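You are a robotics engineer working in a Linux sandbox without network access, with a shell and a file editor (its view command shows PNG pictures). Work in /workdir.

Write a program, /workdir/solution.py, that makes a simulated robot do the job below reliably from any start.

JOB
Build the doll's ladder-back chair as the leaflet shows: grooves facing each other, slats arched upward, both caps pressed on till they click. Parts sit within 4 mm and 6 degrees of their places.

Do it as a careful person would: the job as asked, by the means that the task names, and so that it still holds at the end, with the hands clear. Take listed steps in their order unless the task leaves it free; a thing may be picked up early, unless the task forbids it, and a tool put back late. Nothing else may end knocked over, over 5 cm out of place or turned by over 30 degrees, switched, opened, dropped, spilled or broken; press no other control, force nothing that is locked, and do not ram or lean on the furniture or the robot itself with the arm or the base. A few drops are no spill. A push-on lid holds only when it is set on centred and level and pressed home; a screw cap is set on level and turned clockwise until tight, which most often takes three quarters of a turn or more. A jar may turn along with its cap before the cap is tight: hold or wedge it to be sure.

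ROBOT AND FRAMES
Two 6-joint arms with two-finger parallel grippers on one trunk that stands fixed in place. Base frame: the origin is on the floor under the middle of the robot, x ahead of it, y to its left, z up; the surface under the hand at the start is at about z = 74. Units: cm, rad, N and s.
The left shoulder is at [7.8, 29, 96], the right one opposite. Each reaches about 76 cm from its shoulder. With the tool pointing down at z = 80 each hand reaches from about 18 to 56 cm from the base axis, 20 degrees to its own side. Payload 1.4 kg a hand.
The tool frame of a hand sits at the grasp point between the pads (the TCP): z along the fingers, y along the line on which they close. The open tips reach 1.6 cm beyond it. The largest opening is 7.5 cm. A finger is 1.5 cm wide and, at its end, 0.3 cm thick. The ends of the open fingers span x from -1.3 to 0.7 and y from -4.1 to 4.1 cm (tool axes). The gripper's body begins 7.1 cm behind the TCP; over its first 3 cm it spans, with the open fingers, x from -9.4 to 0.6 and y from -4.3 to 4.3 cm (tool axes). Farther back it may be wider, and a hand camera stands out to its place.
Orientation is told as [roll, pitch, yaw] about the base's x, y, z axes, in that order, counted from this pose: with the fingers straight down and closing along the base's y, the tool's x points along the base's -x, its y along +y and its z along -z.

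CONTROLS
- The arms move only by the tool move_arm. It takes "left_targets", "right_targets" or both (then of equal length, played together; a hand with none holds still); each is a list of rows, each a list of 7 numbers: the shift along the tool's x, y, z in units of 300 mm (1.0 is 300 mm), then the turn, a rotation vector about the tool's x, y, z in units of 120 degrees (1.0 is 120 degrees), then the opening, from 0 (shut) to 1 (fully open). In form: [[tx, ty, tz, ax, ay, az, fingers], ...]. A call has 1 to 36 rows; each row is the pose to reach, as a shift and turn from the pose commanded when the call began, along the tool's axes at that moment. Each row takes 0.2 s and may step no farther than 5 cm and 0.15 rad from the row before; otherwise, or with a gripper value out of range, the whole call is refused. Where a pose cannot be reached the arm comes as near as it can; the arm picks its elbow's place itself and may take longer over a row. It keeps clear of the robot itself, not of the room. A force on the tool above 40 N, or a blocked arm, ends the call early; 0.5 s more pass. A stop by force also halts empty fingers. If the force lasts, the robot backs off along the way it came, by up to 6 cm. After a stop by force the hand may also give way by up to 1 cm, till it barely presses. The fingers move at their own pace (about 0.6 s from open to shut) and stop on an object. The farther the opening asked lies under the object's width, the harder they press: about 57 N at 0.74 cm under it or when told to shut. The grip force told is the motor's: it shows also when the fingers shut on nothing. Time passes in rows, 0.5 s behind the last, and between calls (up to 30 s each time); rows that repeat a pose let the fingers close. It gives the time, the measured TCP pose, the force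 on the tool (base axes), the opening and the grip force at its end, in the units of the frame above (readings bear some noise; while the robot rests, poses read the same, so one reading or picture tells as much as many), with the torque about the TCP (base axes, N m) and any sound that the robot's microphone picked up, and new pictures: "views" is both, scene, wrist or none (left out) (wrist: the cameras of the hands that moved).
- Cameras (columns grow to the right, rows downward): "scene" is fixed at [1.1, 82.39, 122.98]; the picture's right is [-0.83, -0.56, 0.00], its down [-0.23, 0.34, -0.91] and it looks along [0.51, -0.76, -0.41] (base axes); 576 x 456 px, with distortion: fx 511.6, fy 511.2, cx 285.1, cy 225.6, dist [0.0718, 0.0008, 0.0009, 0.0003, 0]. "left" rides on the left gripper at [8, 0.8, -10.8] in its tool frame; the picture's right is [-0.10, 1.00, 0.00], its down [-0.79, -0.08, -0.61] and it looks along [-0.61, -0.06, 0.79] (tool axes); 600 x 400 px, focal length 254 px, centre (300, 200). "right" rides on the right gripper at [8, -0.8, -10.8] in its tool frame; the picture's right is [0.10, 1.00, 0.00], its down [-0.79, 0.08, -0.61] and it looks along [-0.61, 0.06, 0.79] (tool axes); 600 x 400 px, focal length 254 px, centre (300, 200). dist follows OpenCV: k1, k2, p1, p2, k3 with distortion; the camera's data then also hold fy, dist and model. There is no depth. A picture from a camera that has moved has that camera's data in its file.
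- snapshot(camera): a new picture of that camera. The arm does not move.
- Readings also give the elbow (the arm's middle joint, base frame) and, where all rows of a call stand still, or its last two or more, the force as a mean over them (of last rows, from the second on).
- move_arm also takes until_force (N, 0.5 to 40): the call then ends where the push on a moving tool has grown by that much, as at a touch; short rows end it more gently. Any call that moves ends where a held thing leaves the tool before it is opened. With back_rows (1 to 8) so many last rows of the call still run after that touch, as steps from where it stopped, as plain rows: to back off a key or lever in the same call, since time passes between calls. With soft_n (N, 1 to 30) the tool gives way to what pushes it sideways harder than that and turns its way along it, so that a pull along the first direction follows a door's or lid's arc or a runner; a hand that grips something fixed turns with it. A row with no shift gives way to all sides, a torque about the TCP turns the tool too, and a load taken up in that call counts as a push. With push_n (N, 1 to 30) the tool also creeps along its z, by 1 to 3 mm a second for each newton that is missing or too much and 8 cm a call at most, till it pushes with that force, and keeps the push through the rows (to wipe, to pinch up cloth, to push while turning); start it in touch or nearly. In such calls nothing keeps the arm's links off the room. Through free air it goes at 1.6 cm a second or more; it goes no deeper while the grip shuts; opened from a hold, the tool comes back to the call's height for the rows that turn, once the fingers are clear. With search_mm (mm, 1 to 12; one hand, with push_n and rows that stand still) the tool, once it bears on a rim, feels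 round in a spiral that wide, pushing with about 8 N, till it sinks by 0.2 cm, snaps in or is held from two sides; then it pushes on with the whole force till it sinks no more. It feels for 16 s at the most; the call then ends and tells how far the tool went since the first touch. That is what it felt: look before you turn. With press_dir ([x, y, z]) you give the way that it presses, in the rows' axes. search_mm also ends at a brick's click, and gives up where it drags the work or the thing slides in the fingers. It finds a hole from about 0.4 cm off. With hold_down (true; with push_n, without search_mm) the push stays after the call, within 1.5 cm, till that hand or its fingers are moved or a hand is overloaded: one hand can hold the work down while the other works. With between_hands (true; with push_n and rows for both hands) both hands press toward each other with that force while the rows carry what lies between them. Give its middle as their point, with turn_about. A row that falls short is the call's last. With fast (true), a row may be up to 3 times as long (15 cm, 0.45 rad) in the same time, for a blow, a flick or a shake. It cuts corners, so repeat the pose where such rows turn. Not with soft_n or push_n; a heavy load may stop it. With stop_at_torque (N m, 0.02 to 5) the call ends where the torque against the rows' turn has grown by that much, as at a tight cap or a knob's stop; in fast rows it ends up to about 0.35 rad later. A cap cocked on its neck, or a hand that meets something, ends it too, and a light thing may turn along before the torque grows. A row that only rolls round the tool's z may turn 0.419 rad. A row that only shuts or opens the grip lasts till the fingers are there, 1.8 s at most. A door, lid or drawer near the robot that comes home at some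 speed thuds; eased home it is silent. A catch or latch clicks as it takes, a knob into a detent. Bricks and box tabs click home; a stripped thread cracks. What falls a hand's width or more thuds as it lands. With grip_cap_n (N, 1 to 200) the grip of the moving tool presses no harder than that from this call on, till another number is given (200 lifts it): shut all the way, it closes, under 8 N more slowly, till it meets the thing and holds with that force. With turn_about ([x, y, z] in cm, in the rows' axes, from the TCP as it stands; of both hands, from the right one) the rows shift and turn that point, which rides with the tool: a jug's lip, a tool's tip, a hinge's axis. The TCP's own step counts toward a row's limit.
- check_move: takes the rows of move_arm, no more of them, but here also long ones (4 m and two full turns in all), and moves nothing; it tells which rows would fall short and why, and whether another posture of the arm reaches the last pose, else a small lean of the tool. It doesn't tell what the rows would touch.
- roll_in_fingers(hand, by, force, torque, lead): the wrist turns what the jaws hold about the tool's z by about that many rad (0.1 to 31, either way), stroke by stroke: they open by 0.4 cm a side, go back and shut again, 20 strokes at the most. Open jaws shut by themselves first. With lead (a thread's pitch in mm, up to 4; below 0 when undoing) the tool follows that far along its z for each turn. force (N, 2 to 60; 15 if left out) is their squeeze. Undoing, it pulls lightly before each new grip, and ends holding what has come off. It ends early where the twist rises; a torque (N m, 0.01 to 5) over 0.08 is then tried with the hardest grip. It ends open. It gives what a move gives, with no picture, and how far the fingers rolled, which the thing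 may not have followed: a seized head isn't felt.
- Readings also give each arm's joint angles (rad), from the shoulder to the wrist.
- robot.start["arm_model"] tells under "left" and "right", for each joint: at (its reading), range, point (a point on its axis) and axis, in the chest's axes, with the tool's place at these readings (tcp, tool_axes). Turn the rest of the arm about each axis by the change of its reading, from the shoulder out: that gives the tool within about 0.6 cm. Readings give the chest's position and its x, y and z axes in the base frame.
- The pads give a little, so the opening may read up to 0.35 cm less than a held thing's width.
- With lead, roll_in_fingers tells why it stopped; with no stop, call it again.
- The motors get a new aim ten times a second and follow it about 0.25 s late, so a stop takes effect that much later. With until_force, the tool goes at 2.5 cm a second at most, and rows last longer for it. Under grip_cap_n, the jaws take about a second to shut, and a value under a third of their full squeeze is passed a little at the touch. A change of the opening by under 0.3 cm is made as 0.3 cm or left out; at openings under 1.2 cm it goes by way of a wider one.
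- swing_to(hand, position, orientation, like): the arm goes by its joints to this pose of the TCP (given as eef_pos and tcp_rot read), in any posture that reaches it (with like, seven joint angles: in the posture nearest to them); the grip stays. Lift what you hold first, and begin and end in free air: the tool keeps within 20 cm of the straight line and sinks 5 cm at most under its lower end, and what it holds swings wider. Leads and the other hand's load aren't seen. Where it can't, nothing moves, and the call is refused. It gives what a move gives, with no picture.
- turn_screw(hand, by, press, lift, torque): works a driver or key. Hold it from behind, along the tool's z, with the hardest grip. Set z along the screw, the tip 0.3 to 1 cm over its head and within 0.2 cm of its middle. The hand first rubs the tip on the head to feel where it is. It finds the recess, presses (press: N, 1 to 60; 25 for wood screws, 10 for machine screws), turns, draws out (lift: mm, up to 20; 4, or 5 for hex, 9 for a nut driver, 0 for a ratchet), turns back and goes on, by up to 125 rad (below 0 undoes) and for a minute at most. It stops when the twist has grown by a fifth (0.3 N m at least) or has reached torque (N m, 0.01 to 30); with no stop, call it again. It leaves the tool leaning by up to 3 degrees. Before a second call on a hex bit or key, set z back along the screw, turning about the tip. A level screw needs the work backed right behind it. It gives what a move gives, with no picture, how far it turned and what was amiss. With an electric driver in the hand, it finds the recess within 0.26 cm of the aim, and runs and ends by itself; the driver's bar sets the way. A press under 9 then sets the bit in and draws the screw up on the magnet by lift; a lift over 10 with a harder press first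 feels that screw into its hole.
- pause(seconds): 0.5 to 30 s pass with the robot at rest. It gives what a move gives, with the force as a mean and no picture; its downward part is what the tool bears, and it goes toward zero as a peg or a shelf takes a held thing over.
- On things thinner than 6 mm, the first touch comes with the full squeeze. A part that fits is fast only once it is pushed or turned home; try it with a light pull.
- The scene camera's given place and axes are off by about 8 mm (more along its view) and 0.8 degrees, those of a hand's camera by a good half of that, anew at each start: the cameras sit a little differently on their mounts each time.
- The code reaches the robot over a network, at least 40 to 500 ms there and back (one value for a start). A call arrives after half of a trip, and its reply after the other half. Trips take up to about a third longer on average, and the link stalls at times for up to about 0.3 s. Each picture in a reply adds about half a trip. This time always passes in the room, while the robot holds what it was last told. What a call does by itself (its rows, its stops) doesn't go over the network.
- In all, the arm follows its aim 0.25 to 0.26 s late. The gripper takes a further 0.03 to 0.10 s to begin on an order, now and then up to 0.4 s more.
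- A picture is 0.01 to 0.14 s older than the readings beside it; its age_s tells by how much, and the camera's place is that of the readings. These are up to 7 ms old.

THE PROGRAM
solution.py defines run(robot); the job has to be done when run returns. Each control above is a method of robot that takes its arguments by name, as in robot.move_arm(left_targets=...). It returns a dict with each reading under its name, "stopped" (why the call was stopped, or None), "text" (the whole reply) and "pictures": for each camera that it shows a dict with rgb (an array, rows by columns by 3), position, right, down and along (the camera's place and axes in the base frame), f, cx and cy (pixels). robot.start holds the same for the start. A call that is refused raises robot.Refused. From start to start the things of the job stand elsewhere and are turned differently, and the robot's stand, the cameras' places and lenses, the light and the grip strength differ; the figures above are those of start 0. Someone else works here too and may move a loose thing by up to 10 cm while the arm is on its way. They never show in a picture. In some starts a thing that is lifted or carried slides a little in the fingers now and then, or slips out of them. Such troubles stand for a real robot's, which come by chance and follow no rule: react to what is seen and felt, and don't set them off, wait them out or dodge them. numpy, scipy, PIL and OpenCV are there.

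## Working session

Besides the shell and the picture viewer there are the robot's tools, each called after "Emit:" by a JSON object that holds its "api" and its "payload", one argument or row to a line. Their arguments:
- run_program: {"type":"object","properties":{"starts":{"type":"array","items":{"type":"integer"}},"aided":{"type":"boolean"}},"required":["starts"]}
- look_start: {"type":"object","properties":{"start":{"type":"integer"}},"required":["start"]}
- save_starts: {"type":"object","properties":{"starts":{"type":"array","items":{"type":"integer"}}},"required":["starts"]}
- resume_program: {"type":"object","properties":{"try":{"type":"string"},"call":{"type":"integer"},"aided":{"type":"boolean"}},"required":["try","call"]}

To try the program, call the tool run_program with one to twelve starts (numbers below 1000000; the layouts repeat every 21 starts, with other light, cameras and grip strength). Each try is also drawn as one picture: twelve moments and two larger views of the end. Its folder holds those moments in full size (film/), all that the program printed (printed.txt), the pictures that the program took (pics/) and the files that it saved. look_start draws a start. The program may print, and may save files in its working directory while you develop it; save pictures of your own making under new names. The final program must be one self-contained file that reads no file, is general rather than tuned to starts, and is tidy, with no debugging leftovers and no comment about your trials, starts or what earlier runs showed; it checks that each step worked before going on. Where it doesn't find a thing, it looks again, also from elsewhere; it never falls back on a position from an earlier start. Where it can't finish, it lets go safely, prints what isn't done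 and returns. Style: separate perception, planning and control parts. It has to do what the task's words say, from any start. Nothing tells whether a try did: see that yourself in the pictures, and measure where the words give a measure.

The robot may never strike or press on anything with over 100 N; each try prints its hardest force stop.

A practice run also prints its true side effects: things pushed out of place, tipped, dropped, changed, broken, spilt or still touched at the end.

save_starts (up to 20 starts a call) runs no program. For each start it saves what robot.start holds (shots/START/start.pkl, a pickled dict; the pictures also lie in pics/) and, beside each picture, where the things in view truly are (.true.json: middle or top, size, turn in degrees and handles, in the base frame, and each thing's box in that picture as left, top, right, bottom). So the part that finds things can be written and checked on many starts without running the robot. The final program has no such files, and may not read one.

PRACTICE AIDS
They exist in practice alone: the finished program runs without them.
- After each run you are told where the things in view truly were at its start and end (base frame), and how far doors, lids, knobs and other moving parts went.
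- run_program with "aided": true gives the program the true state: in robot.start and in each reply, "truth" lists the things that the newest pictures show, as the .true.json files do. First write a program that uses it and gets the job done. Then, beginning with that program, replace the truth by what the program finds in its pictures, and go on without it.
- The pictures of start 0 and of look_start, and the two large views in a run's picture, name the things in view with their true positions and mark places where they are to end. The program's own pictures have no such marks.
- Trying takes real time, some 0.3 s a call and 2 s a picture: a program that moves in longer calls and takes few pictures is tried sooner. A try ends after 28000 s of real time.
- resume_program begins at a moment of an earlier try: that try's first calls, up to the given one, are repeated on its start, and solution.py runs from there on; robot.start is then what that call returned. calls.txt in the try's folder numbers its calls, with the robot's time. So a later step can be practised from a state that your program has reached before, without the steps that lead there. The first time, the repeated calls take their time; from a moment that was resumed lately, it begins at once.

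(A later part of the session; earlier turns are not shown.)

```bash
cd /workdir && ls runs/003_start0 runs/003_start0/pics && cut -c1-900 runs/003_start0/printed.txt; head -c 1500 runs/003_start0/calls.txt
```

```text
runs/003_start0:
calls.txt
film
film.png
log.pkl
pics
printed.txt
solution.py

runs/003_start0/pics:
000_left.json
000_left.png
000_right.json
000_right.png
000_scene.json
000_scene.png
001_left.json
001_left.png
001_right.json
001_right.png
002_left.json
002_left.png
002_right.json
002_right.png
003_left.json
003_left.png
003_right.json
003_right.png
005_left.json
005_left.png
005_right.json
005_right.png
006_left.json
006_left.png
006_right.json
006_right.png
007_left.json
007_left.png
007_right.json
007_right.png
009_left.json
009_left.png
009_right.json
009_right.png
010_left.json
010_left.png
010_right.json
010_right.png
011_left.json
011_left.png
011_right.json
011_right.png
013_left.json
013_left.png
013_right.json
013_right.png
014_left.json
014_left.png
014_right.json
014_right.png
015_left.json
015_left.png
015_right.json
015_right.png
017_left.json
017_left.png
017_right.json
017_right.png
017_scene.json
017_scene.png
018_left.json
018_left.png
['Refused', 'start']
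left [0.4  0.3  1.46 0.79 1.74 0.25] 0.0
right [0.21 0.07 1.87 1.2  1.57 0.  ] 0.0
leaf left t 2.1 err [-0.16  0.03  0.34] [-0.4  0.1  0.1] F [1.0, -0.2, 1.6] w 7.5 None
leaf right t 2.1 err [ 0.23  0.14 -0.09] [ 0.   0.4 -0.1] F [1.0, 0.2, 0.1] w 7.5 None
wall 5.134868383407593
time_s: 2.1
left_eef_pos: [47.84, 14.03, 100.34]
left_tcp_rot: [-0.009, -0.609, -0.096]
left_contact_force: [1.0, -0.2, 1.6]
left_wrist_torque: [-0.03, 0.07, 0.0]
left_width: 7.5
left_grasp_force: 0.0
left_joint angles: [0.401, 0.297, 0.0, 1.457, 0.796, 1.735, 0.253]
left_elbow: [14.99, 26.2, 121.22]
right_eef_pos: [30.23, -24.86, 94.91]
right_tcp_rot: [0.002, 0.007, 0.204]
right_contact_force: [1.0, 0.2, 0.1]
right_wrist_torque: [-0.02, 0.05, -0.03]
right_width: 7.5
right_grasp_force: 0.1
right_joint angles: [0.208, 0.089, 0.0, 1.857, 1.203, 1.569, 0.003]
right_elbow: [10.19, -29.08, 122.32]
left joints allow a turn about the tool's z of: [2.269, -1.745]
right joints allow a turn about the tool's z of: [2.094, -2.094]
chest position: [-0.0, 0.0, 95.98]
chest axes: [[1.0, 0.0, 0.0], [0.0, 1.0, 0.0], [0.0, 0.0, 1.0]]
{'stopped': None, 'time_s': 2.1, 'left_eef_pos': [47.84, 14.03, 100.34], 'left_tcp_rot': [-0.009, -0.609, -0.096], 'left_contact_force': [1.0, -0.2, 1.6], 'left_wrist_torque': [-0.03, 0.07, 0.0], 'left_width': 7.5, 'left_grasp_force': 0.0, 'left_joint angles': [0.401, 0.297, 0.0, 1.457, 0.796, 1.735, 0.253], 'left_elbow': [14.99, 26.2, 121.22], 'right_eef_pos': [30.23, -24.86, 94.91], 'right_tcp_rot': [0.002, 0.007, 0.204], 'right_contact_force': [1.0, 0.2, 0.1], 'right_wrist_torque': [-0.02, 0.05, -0.03], 'right_width': 7.5, 'right_grasp_force': 0.1, 'right_joint angles': [0.208, 0.089, 0.0, 1.857, 1.203, 1.569, 0.003], 'right_elbow': [10.19, -29.08, 122.32], "left joints allow a turn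 about the tool's z of": [2.269, -1.745], "right joints allow a turn about the tool's z of": [2.094, -2.094], 'chest position': [-0.0, 0.0, 95.98], 'chest axes': [[1.0, 0.0, 0.0], [0.0, 1.0, 0.0], [0.0, 0.0
left [0.28 0.68 1.06 0.8  1.68 0.16] 0.01
right [0.24 0.34 1.55 0.81 1.57 0.  ] 0.0
leaf2 left t 4.3 err [ 0.07 -0.03  0.42] [ 0.1 -0.4  0.1] F [-3.4, 1.4, -1.5] w 7.5 None
leaf2 right t 4.3 err [-0.29 -0.23  0.15] [-0.   0.1 -0.4] F [0.3, 0.3, 0.0] w 7.5 None
wall 4.740785360336304
left [0.61 1.25 0.03 1.21 1.88 0.39] 1.18
right [0.19 0.09 2.09 0.17 1.57 0.  ] 0.0
leaf3 left t 6.4 err [0.05 2.68 0.57] [-0.6  0.2 -0.2] F [-1.8, 1.5, 0.2] w 7.5 None
leaf3 right t 6.4 err [ 0.03  0.17 -0.29] [-0.2  0.7  0.1] F [1.8, 0.4, -0.2] w 7.5 None
wall 4.676769495010376
left [0.42 1.04 0.57 1.27 1.57 0.  ] 0.0
right [ 0.24  0.3   2.26 -0.2   1.57  0.  ] 0.0
frame left t 8.3 err [0.03 2.58 0.63] [ 0.2 -0.3  0.5] F [-1.6, -0.1, -0.5] w 7.5 None
frame right t 8.3 err [ 0.28 -0.01  0.58] [ 0.2 -0.6 -0.3] F [0.9, 0.2, 0.1] w 7.5 None
wall 5.182605504989624
left [0.43 0.36 1.97 0.11 1.57 0.  ] 0.0
right [0.38 0.18 2.39 0.14 1.57 0.  ] 0.0
frame2 left t 10.2 err [-0.07  2.55 -0.07] [0.6 1.2 0.3] F [2.7, -1.2, -0.4] w 7.5 None
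frame2 right t 10.2 err [ 0.18  0.17 -0.16] [ 0.3 -0.1 -0.2] F [-0.4, -0.1, -0.5] w 7.5 None
wall 4.901752471923828
left [ 0.43  0.21  2.43 -0.29  1.57  0.  ] 0.0
right [ 0.38 -0.    2.88 -0.47  1.57  0.  ] 0.0
frame3 left t 11.9 err [-0.37  2.35  0.05] [0.5 1.3 0.3] F [2.1, -1.2, -0.8] w 7.5 None
frame3 right t 11.9 err [0.02 0.12 0.  ] [-0.4  1.6 -0.2] F [0.7, 0.8, -0.7] w 7.5 None
wall 4.414473056793213
left [ 0.   -0.12  2.07  0.75  1.57  0.  ] 0.0
right [0.08 0.41 1.95 0.43 1.57 0.  ] 0.0
up left t 14.2 err [-0.1   2.49  0.22] [-0.   0.6  0.2] F [-1.4, -1.2, -0.6] w 7.5 None
up right t 14.2 err [0.09 0.44 0.01] [-0.3  0.6  0.8] F [-2.8, -0.5, 0.0] w 7.5 None
wall 5.77519679069519
left [-0.1   0.56  1.23  1.01  1.57  0.  ] 0.0
right [ 0.09  0.1   2.62 -0.28  1.57  0.  ] 0.0
post left t 16.3 err [-0.21  2.3   0.25] [ 0.4  0.  -0.4] F [-3.0, -0.7, -1.1] w 7.5 None
post right t 16.3 err [ 0.23  0.08 -0.14] [-0.6  1.6 -0.3] F [0.7, 1.1, 0.5] w 7.5 None
wall 4.722558259963989
left [-0.09  0.14  2.13  0.09  1.57  0.  ] 0.0
right [ 0.51 -0.02  1.84  0.97  1.57  0.  ] 0.0
post2 left t 18.8 err [-0.25  2.59 -0.22] [ 0.5  1.3 -0. ] F [1.2, -0.2, -0.5] w 7.5 None
post2 right t 18.8 err [ 0.36 -0.13  0.04] [-0.3  0.8 -0.5] F [-0.6, -0.9, -2.0] w 7.5 None
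wall 5.481865167617798
left [-0.1   0.32  2.22 -0.1   1.57  0.  ] 0.0
right [0.72 0.47 1.25 0.98 1.57 0.  ] 0.0
post3 left t 20.9 err [-0.05  2.65  0.65] [0.1 0.1 0.2] F [1.4, -1.2, 0.8] w 7.5 None
post3 right t 20.9 err [ 0.7  -0.18  0.1 ] [ 0.1  0.5 -0.7] F [-2.6, -1.8, -1.3] w 7.5 None
wall 5.988806247711182
left [-0.38  0.05  2.2   0.46  1.57  0.  ] 0.0
right [0.71 0.78 1.1  0.74 1.57 0.  ] 0.0
back left t 22.8 err [-0.11  2.45 -0.24] [-0.4  1.2 -0. ] F [-1.2, -0.4, -0.3] w 7.5 None
back right t 22.8 err [0.12 0.13 0.13] [-0.5  1.2  0.2] F [-1.4, -1.3, -1.2] w 7.5 None
wall 4.9529194831848145
left [-0.53  0.28  2.23  0.18  1.3  -0.49] 0.0
right [ 0.71  0.48  1.93 -0.06  1.57  0.  ] 0.01
slat left t 24.7 err [-0.54  2.46  0.55] [0.3 0.7 0.4] F [-1.6, -1.6, 0.5] w 7.5 None
slat right t 24.7 err [ 0.25  0.1  -0.87] [-1.2  1.5 -0.2] F [0.7, 1.9, -0.9] w 7.5 None
wall 4.031135082244873
left [-0.63  0.25  2.49 -0.23  1.17 -0.49] 0.0
right [0.6  0.15 1.66 0.98 1.57 0.  ] 0.0
slat2 left t 27.0 err [-0.68  2.54  0.24] [0.1 1.4 0.2] F [1.4, 0.1, -0.5] w 7.5 None
slat2 right t 27.0 err [ 0.19  0.44 -0.75] [-0.7  1.7  0.3] F [0.9, 0.0, 0.1] w 7.5 None
wall 6.452785968780518
taken ['stopped', 'text', 'taken', 'truth', 'pictures']
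{'stopped': None, 'text': 'left hand would fall short: row 2 (row 2: joint 2 at its end (1 is at the shoulder); short by 20.4 cm and 0.0 rad; no clear posture reaches the last pose from here)', 'left hand would fall short': 'row 2 (row 2: joint 2 at its end (1 is at the shoulder); short by 20.4 cm and 0.0 rad; no clear posture reaches the last pose from here)', 'truth': [{'name': 'doll chair frame', 'centre': [51.3, 9.6, 78.2], 'size': [10.0, 8.8, 8.5], 'yaw': 40.0, 'tilt': 0, 'foot_top_z': [74.0, 82.5]}, {'name': 'grooved post', 'centre': [52.6, 34.6, 82.6], 'size': [1.5, 1.5, 15.7], 'yaw': 176.0, 'tilt': 0, 'foot_top_z': [74.8, 90.5]}, {'name': 'grooved post', 'centre': [52.1, -18.8, 82.6], 'size': [1.5, 1.5, 15.7], 'yaw': 167.0, 'tilt': 0, 'foot_top_z': [74.8, 90.5]}, {'name': 'arched slat', 'centre': [40.4, 46.5, 76.6], 'size': [7.7, 0.4, 3.6], 'yaw': -94.0, 'tilt': 0, 'foot_top_z': 
{'stopped': None, 'text': 'time_s: 29.5\nleft_eef_pos: [35.84, 49.05, 80.24]\nleft_tcp_rot: [0.004, -0.711, 0.009]\nleft_contact_force: [1.1, 0.6, -0.1]\nleft_mean force: [0.4, 0.21, -0.23]\nleft_wrist_torque: [0.0, 0.0, 0.03]\nleft_width: 7.5\nleft_grasp_force: 0.0\nleft_joint angles: [-0.703, 0.276, 0.0, 2.419, -0.138, 1.143, -0.564]\nleft_elbow: [13.01, 36.0, 121.4]\nright_eef_pos: [35.22, -9.58, 97.27]\nright_tcp_rot: [0.007, -0.318, 0.607]\nright_contact_force: [-0.1, 0.0, -1.0]\nright_mean force: [-0.21, 0.23, -0.73]\nright_wrist_torque: [0.02, 0.01, -0.01]\nright_width: 7.5\nright_grasp_force: 0.1\nright_joint angles: [0.606, 0.194, 0.0, 1.634, 0.995, 1.564, 0.0]\nright_elbow: [11.8, -25.89, 121.91]\nchest position: [-0.0, 0.0, 95.98]\nchest axes: [[1.0, 0.0, 0.0], [0.0, 1.0, 0.0], [0.0, 0.0, 1.0]]', 'time_s': 29.5, 'left_eef_pos': [35.84, 49.05, 80.24], 'left_tcp_rot': [0.004, -0
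1 2.1 s move_arm
2 4.3 s move_arm
3 6.4 s move_arm
4 8.3 s move_arm
5 10.2 s move_arm
6 11.9 s move_arm
7 14.2 s move_arm
8 16.3 s move_arm
9 18.8 s move_arm
10 20.9 s move_arm
11 22.8 s move_arm
12 24.7 s move_arm
13 27.0 s move_arm
14 27.5 s snapshot
15 27.8 s check_move
16 29.5 s pause
```

View /workdir/runs/003_start0/film.png

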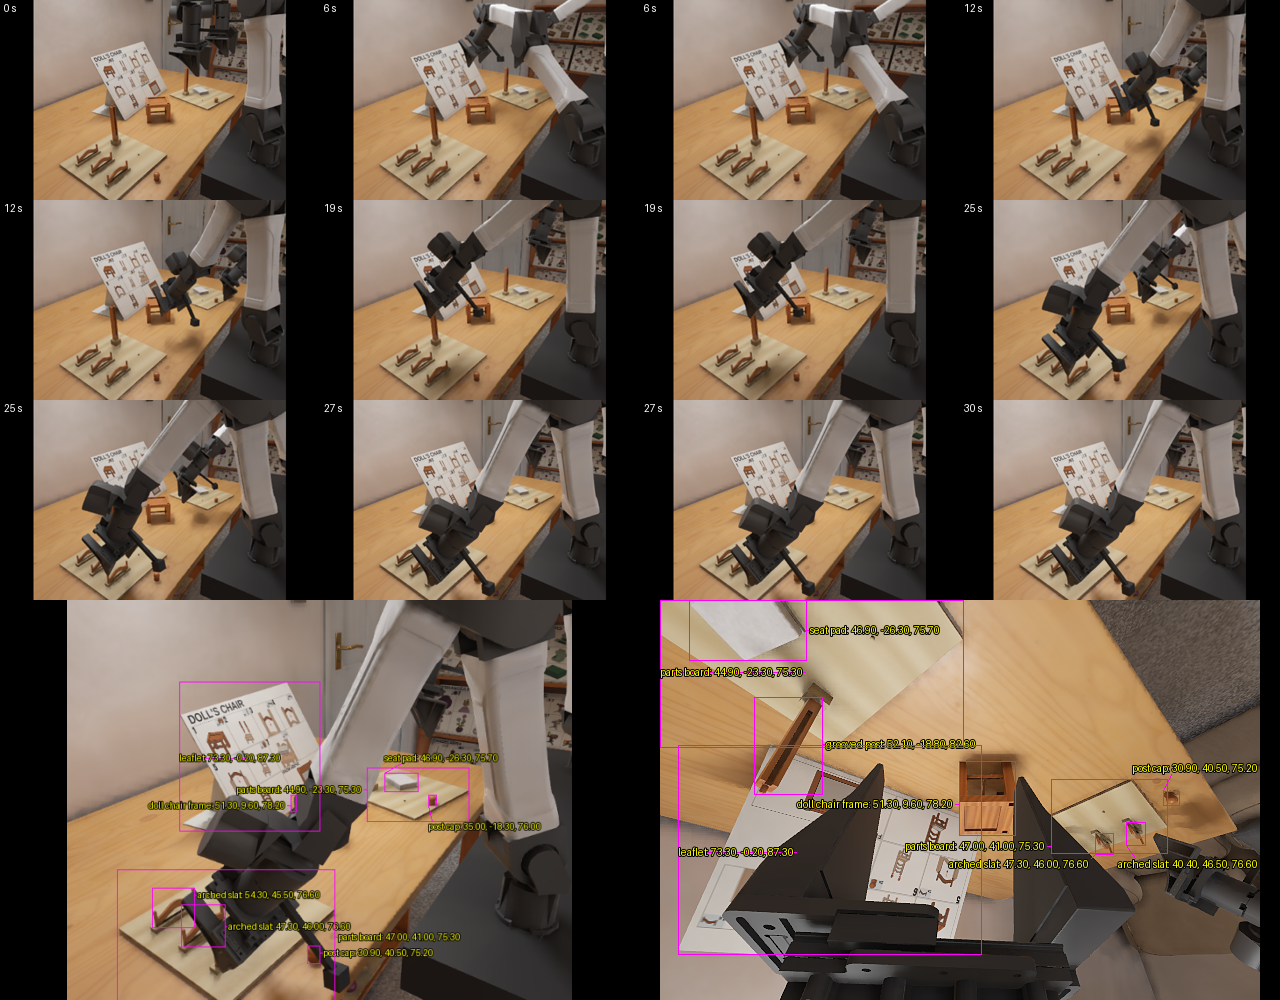

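```bash
cd /workdir && cat > dev/mont.py <<'EOF'
import sys,cv2,numpy as np
# mont.py out cols scale files[:x0,y0,x1,y1]...   (wrist pictures are turned upright)
out,cols,sc=sys.argv[1],int(sys.argv[2]),float(sys.argv[3])
ims=[]
for f in sys.argv[4:]:
    f,_,c=f.partition(':')
    im=cv2.imread(f)
    if 'left' in f or 'right' in f: im=im[::-1,::-1]
    if c:
        x0,y0,x1,y1=map(int,c.split(',')); im=im[y0:y1,x0:x1]
    im=cv2.resize(np.ascontiguousarray(im),None,fx=sc,fy=sc,interpolation=cv2.INTER_CUBIC if sc>1 else cv2.INTER_AREA)
    cv2.putText(im,f.split('/')[-1][:-4],(3,14),0,0.5,(0,255,0),1)
    ims.append(im)
h=max(i.shape[0] for i in ims); w=max(i.shape[1] for i in ims)
ims=[cv2.copyMakeBorder(i,0,h-i.shape[0],0,w-i.shape[1],0) for i in ims]
while len(ims)%cols: ims.append(ims[0]*0)
cv2.imwrite(out,np.vstack([np.hstack(ims[i:i+cols]) for i in range(0,len(ims),cols)]))
EOF
P=runs/003_start0/pics; python3 dev/mont.py tmp/a.png 3 1 $(ls $P/*_left.png | sed -n 2,14p | grep -v 014);  python3 dev/mont.py tmp/b.png 3 1 $(ls $P/*_right.png | sed -n 2,13p)
```

```text
(no output)
```

View /workdir/tmp/a.png

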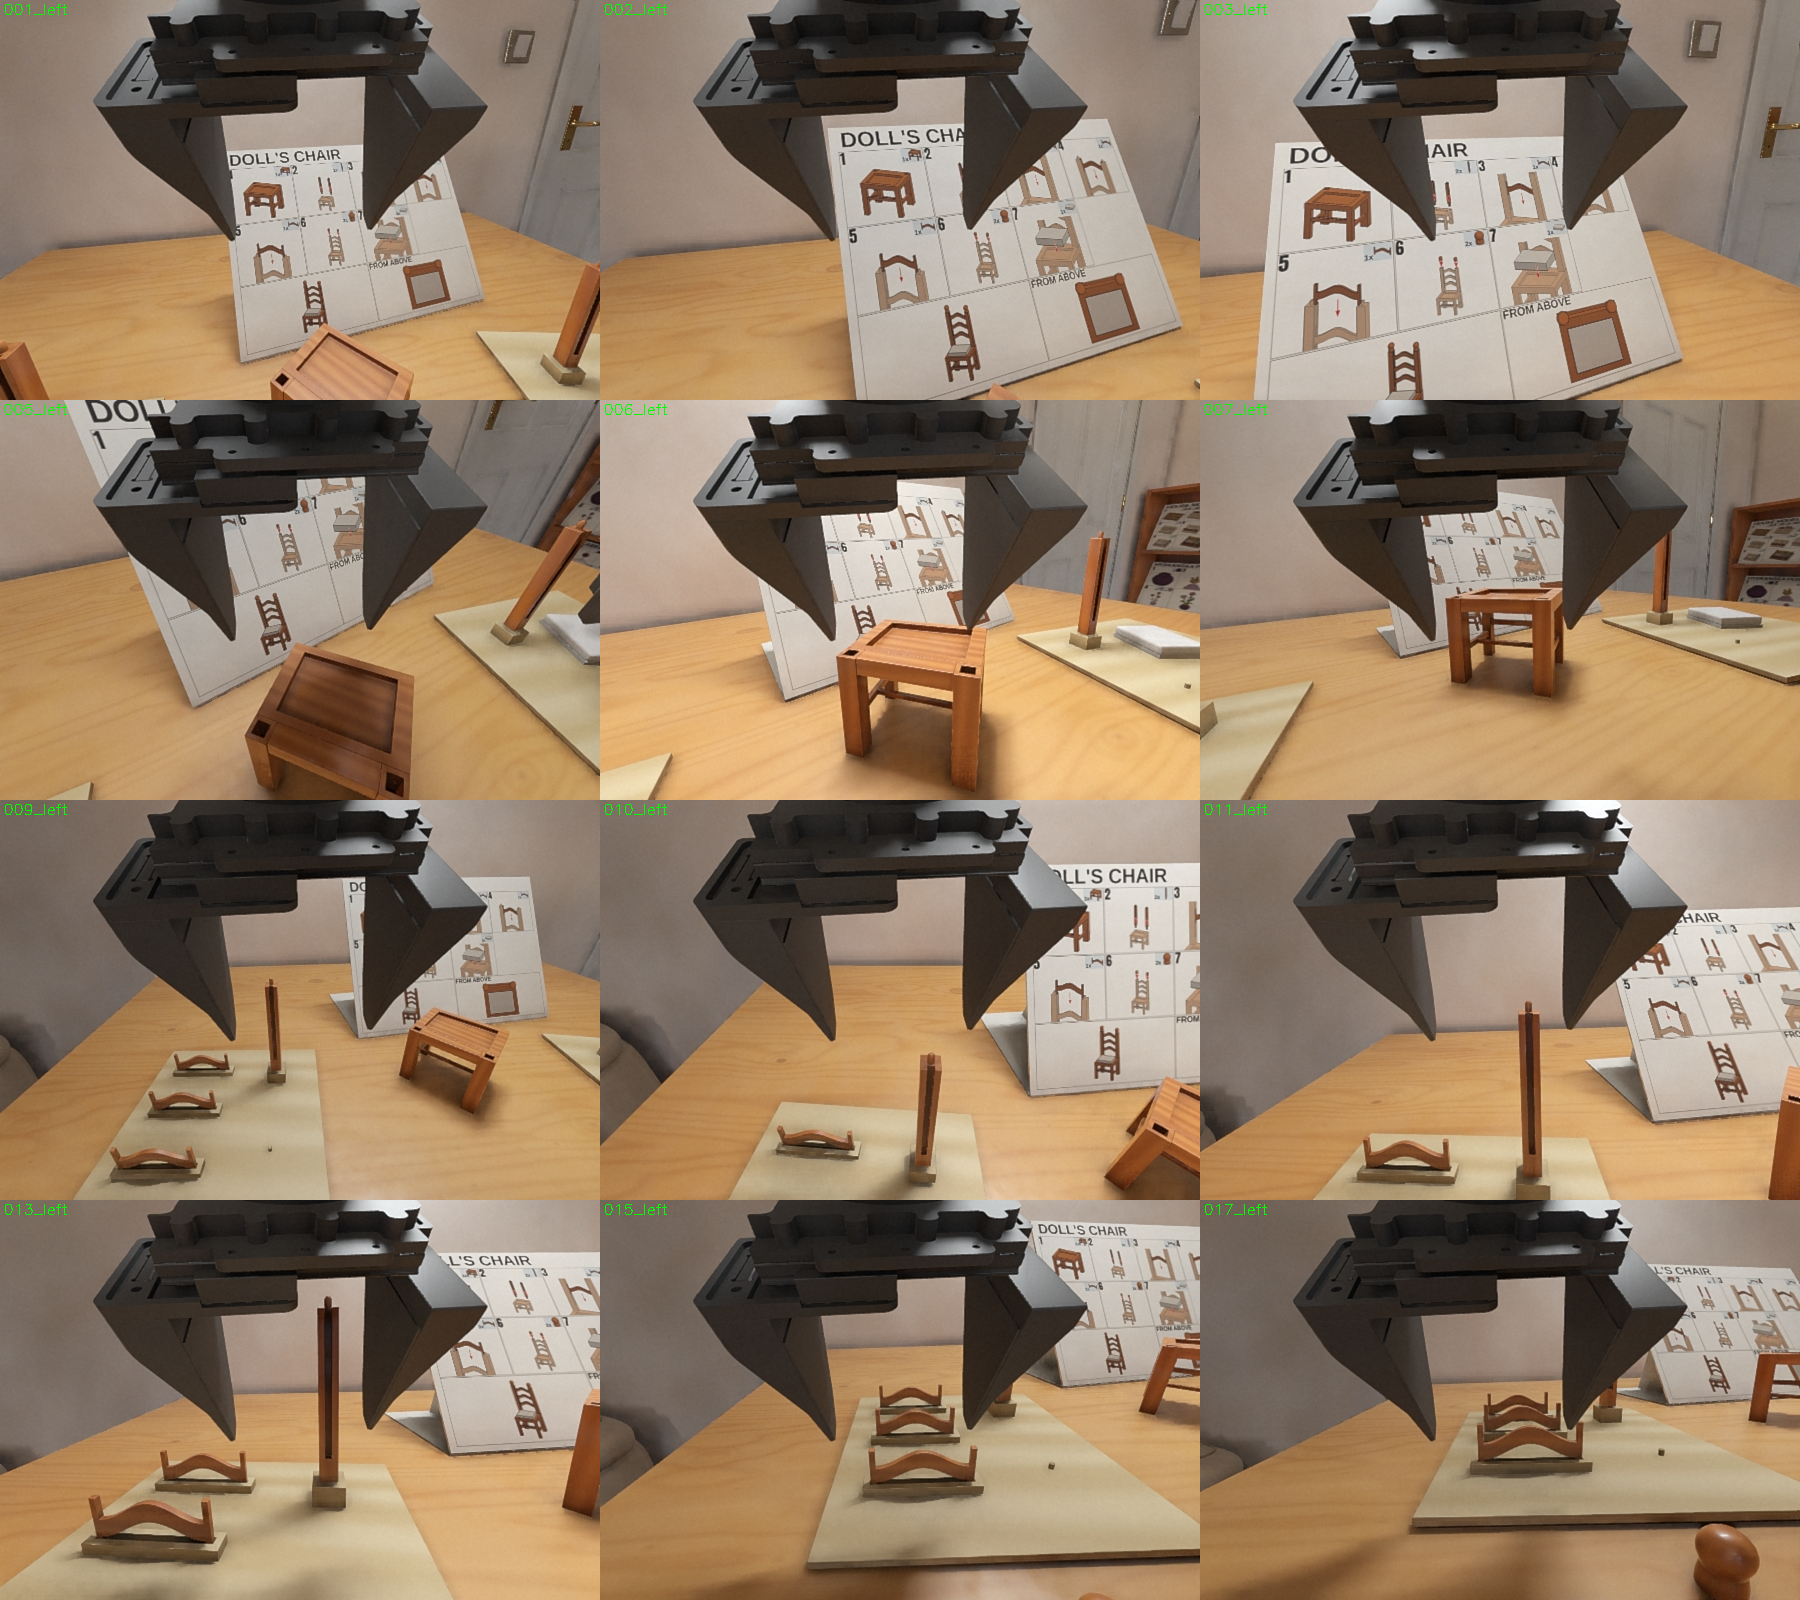

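View /workdir/tmp/b.png

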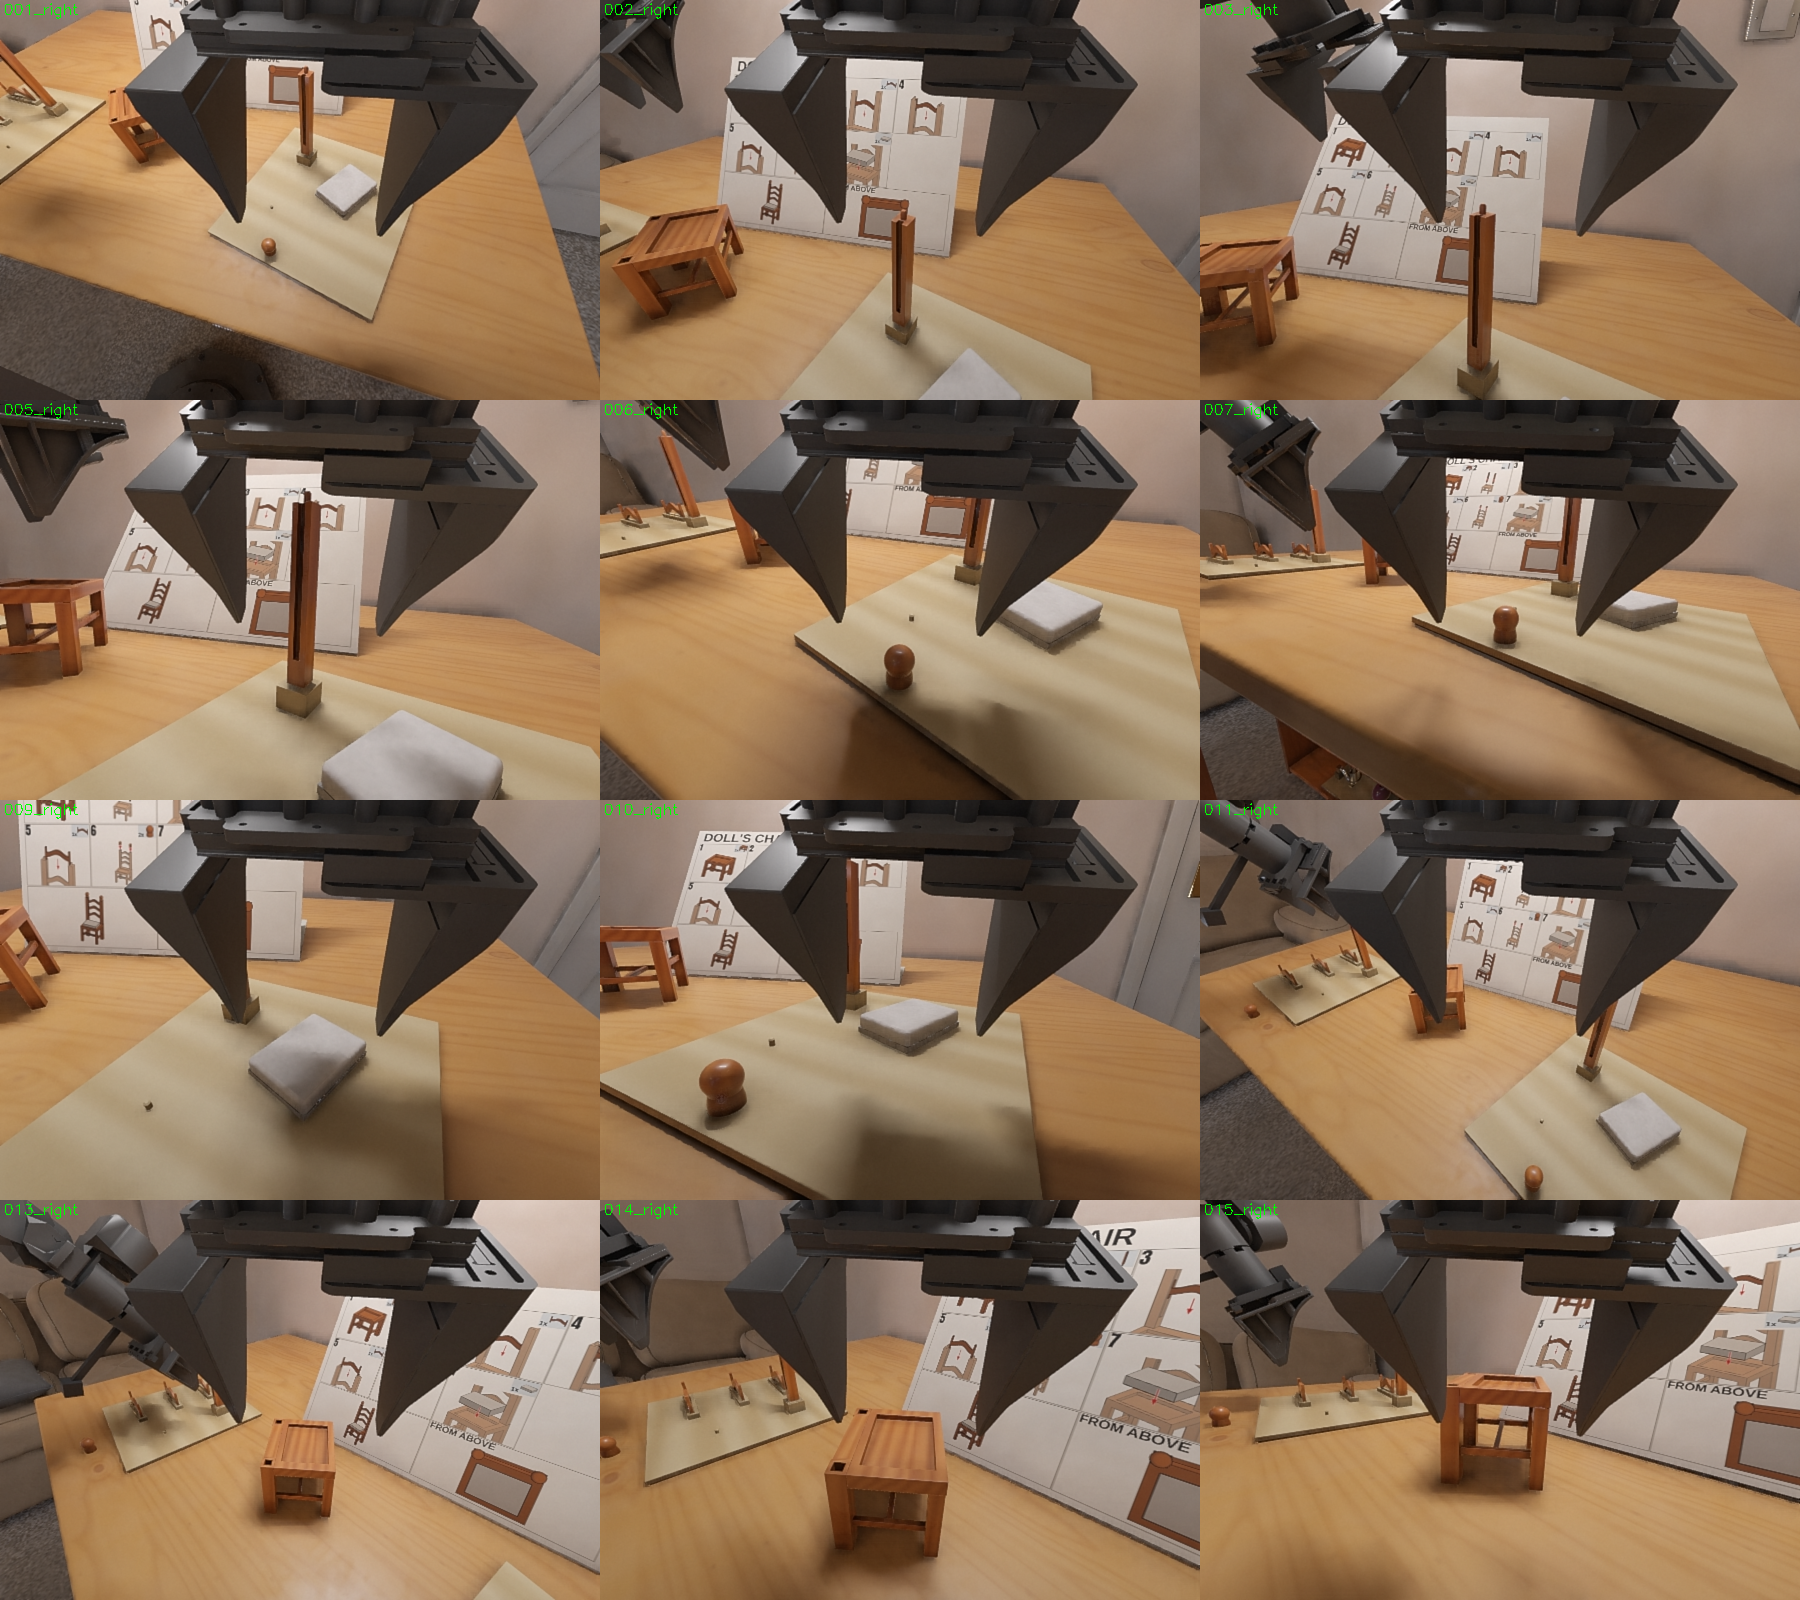

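```bash
cd /workdir && P=runs/003_start0/pics; python3 dev/mont.py tmp/a.png 3 3.4 $P/006_left.png:220,210,400,400 $P/005_left.png:240,220,420,400 $P/014_right.png:200,190,380,370 $P/015_right.png:210,140,390,320 $P/007_left.png:220,150,400,330 $P/013_left.png:70,220,250,400;  python3 dev/mont.py tmp/b.png 6 5 $P/013_left.png:300,85,360,145 $P/013_left.png:300,245,360,315 $P/010_left.png:300,240,360,300 $P/003_right.png:255,195,315,255 $P/002_right.png:272,200,332,260 $P/005_right.png:275,82,335,142 $P/005_right.png:270,250,330,320 $P/010_right.png:92,252,152,322 $P/007_right.png:275,195,335,255 $P/006_right.png:270,235,330,295 $P/017_left.png:495,315,565,400 $P/001_left.png:0,330,60,400;  python3 dev/mont.py tmp/c.png 3 4 $P/003_left.png:70,240,210,360 $P/003_left.png:200,230,340,350 $P/003_left.png:320,280,460,400 $P/010_right.png:240,170,380,290 $P/009_right.png:240,205,380,325 $P/017_left.png:260,175,400,295
```

```text
(no output)
```

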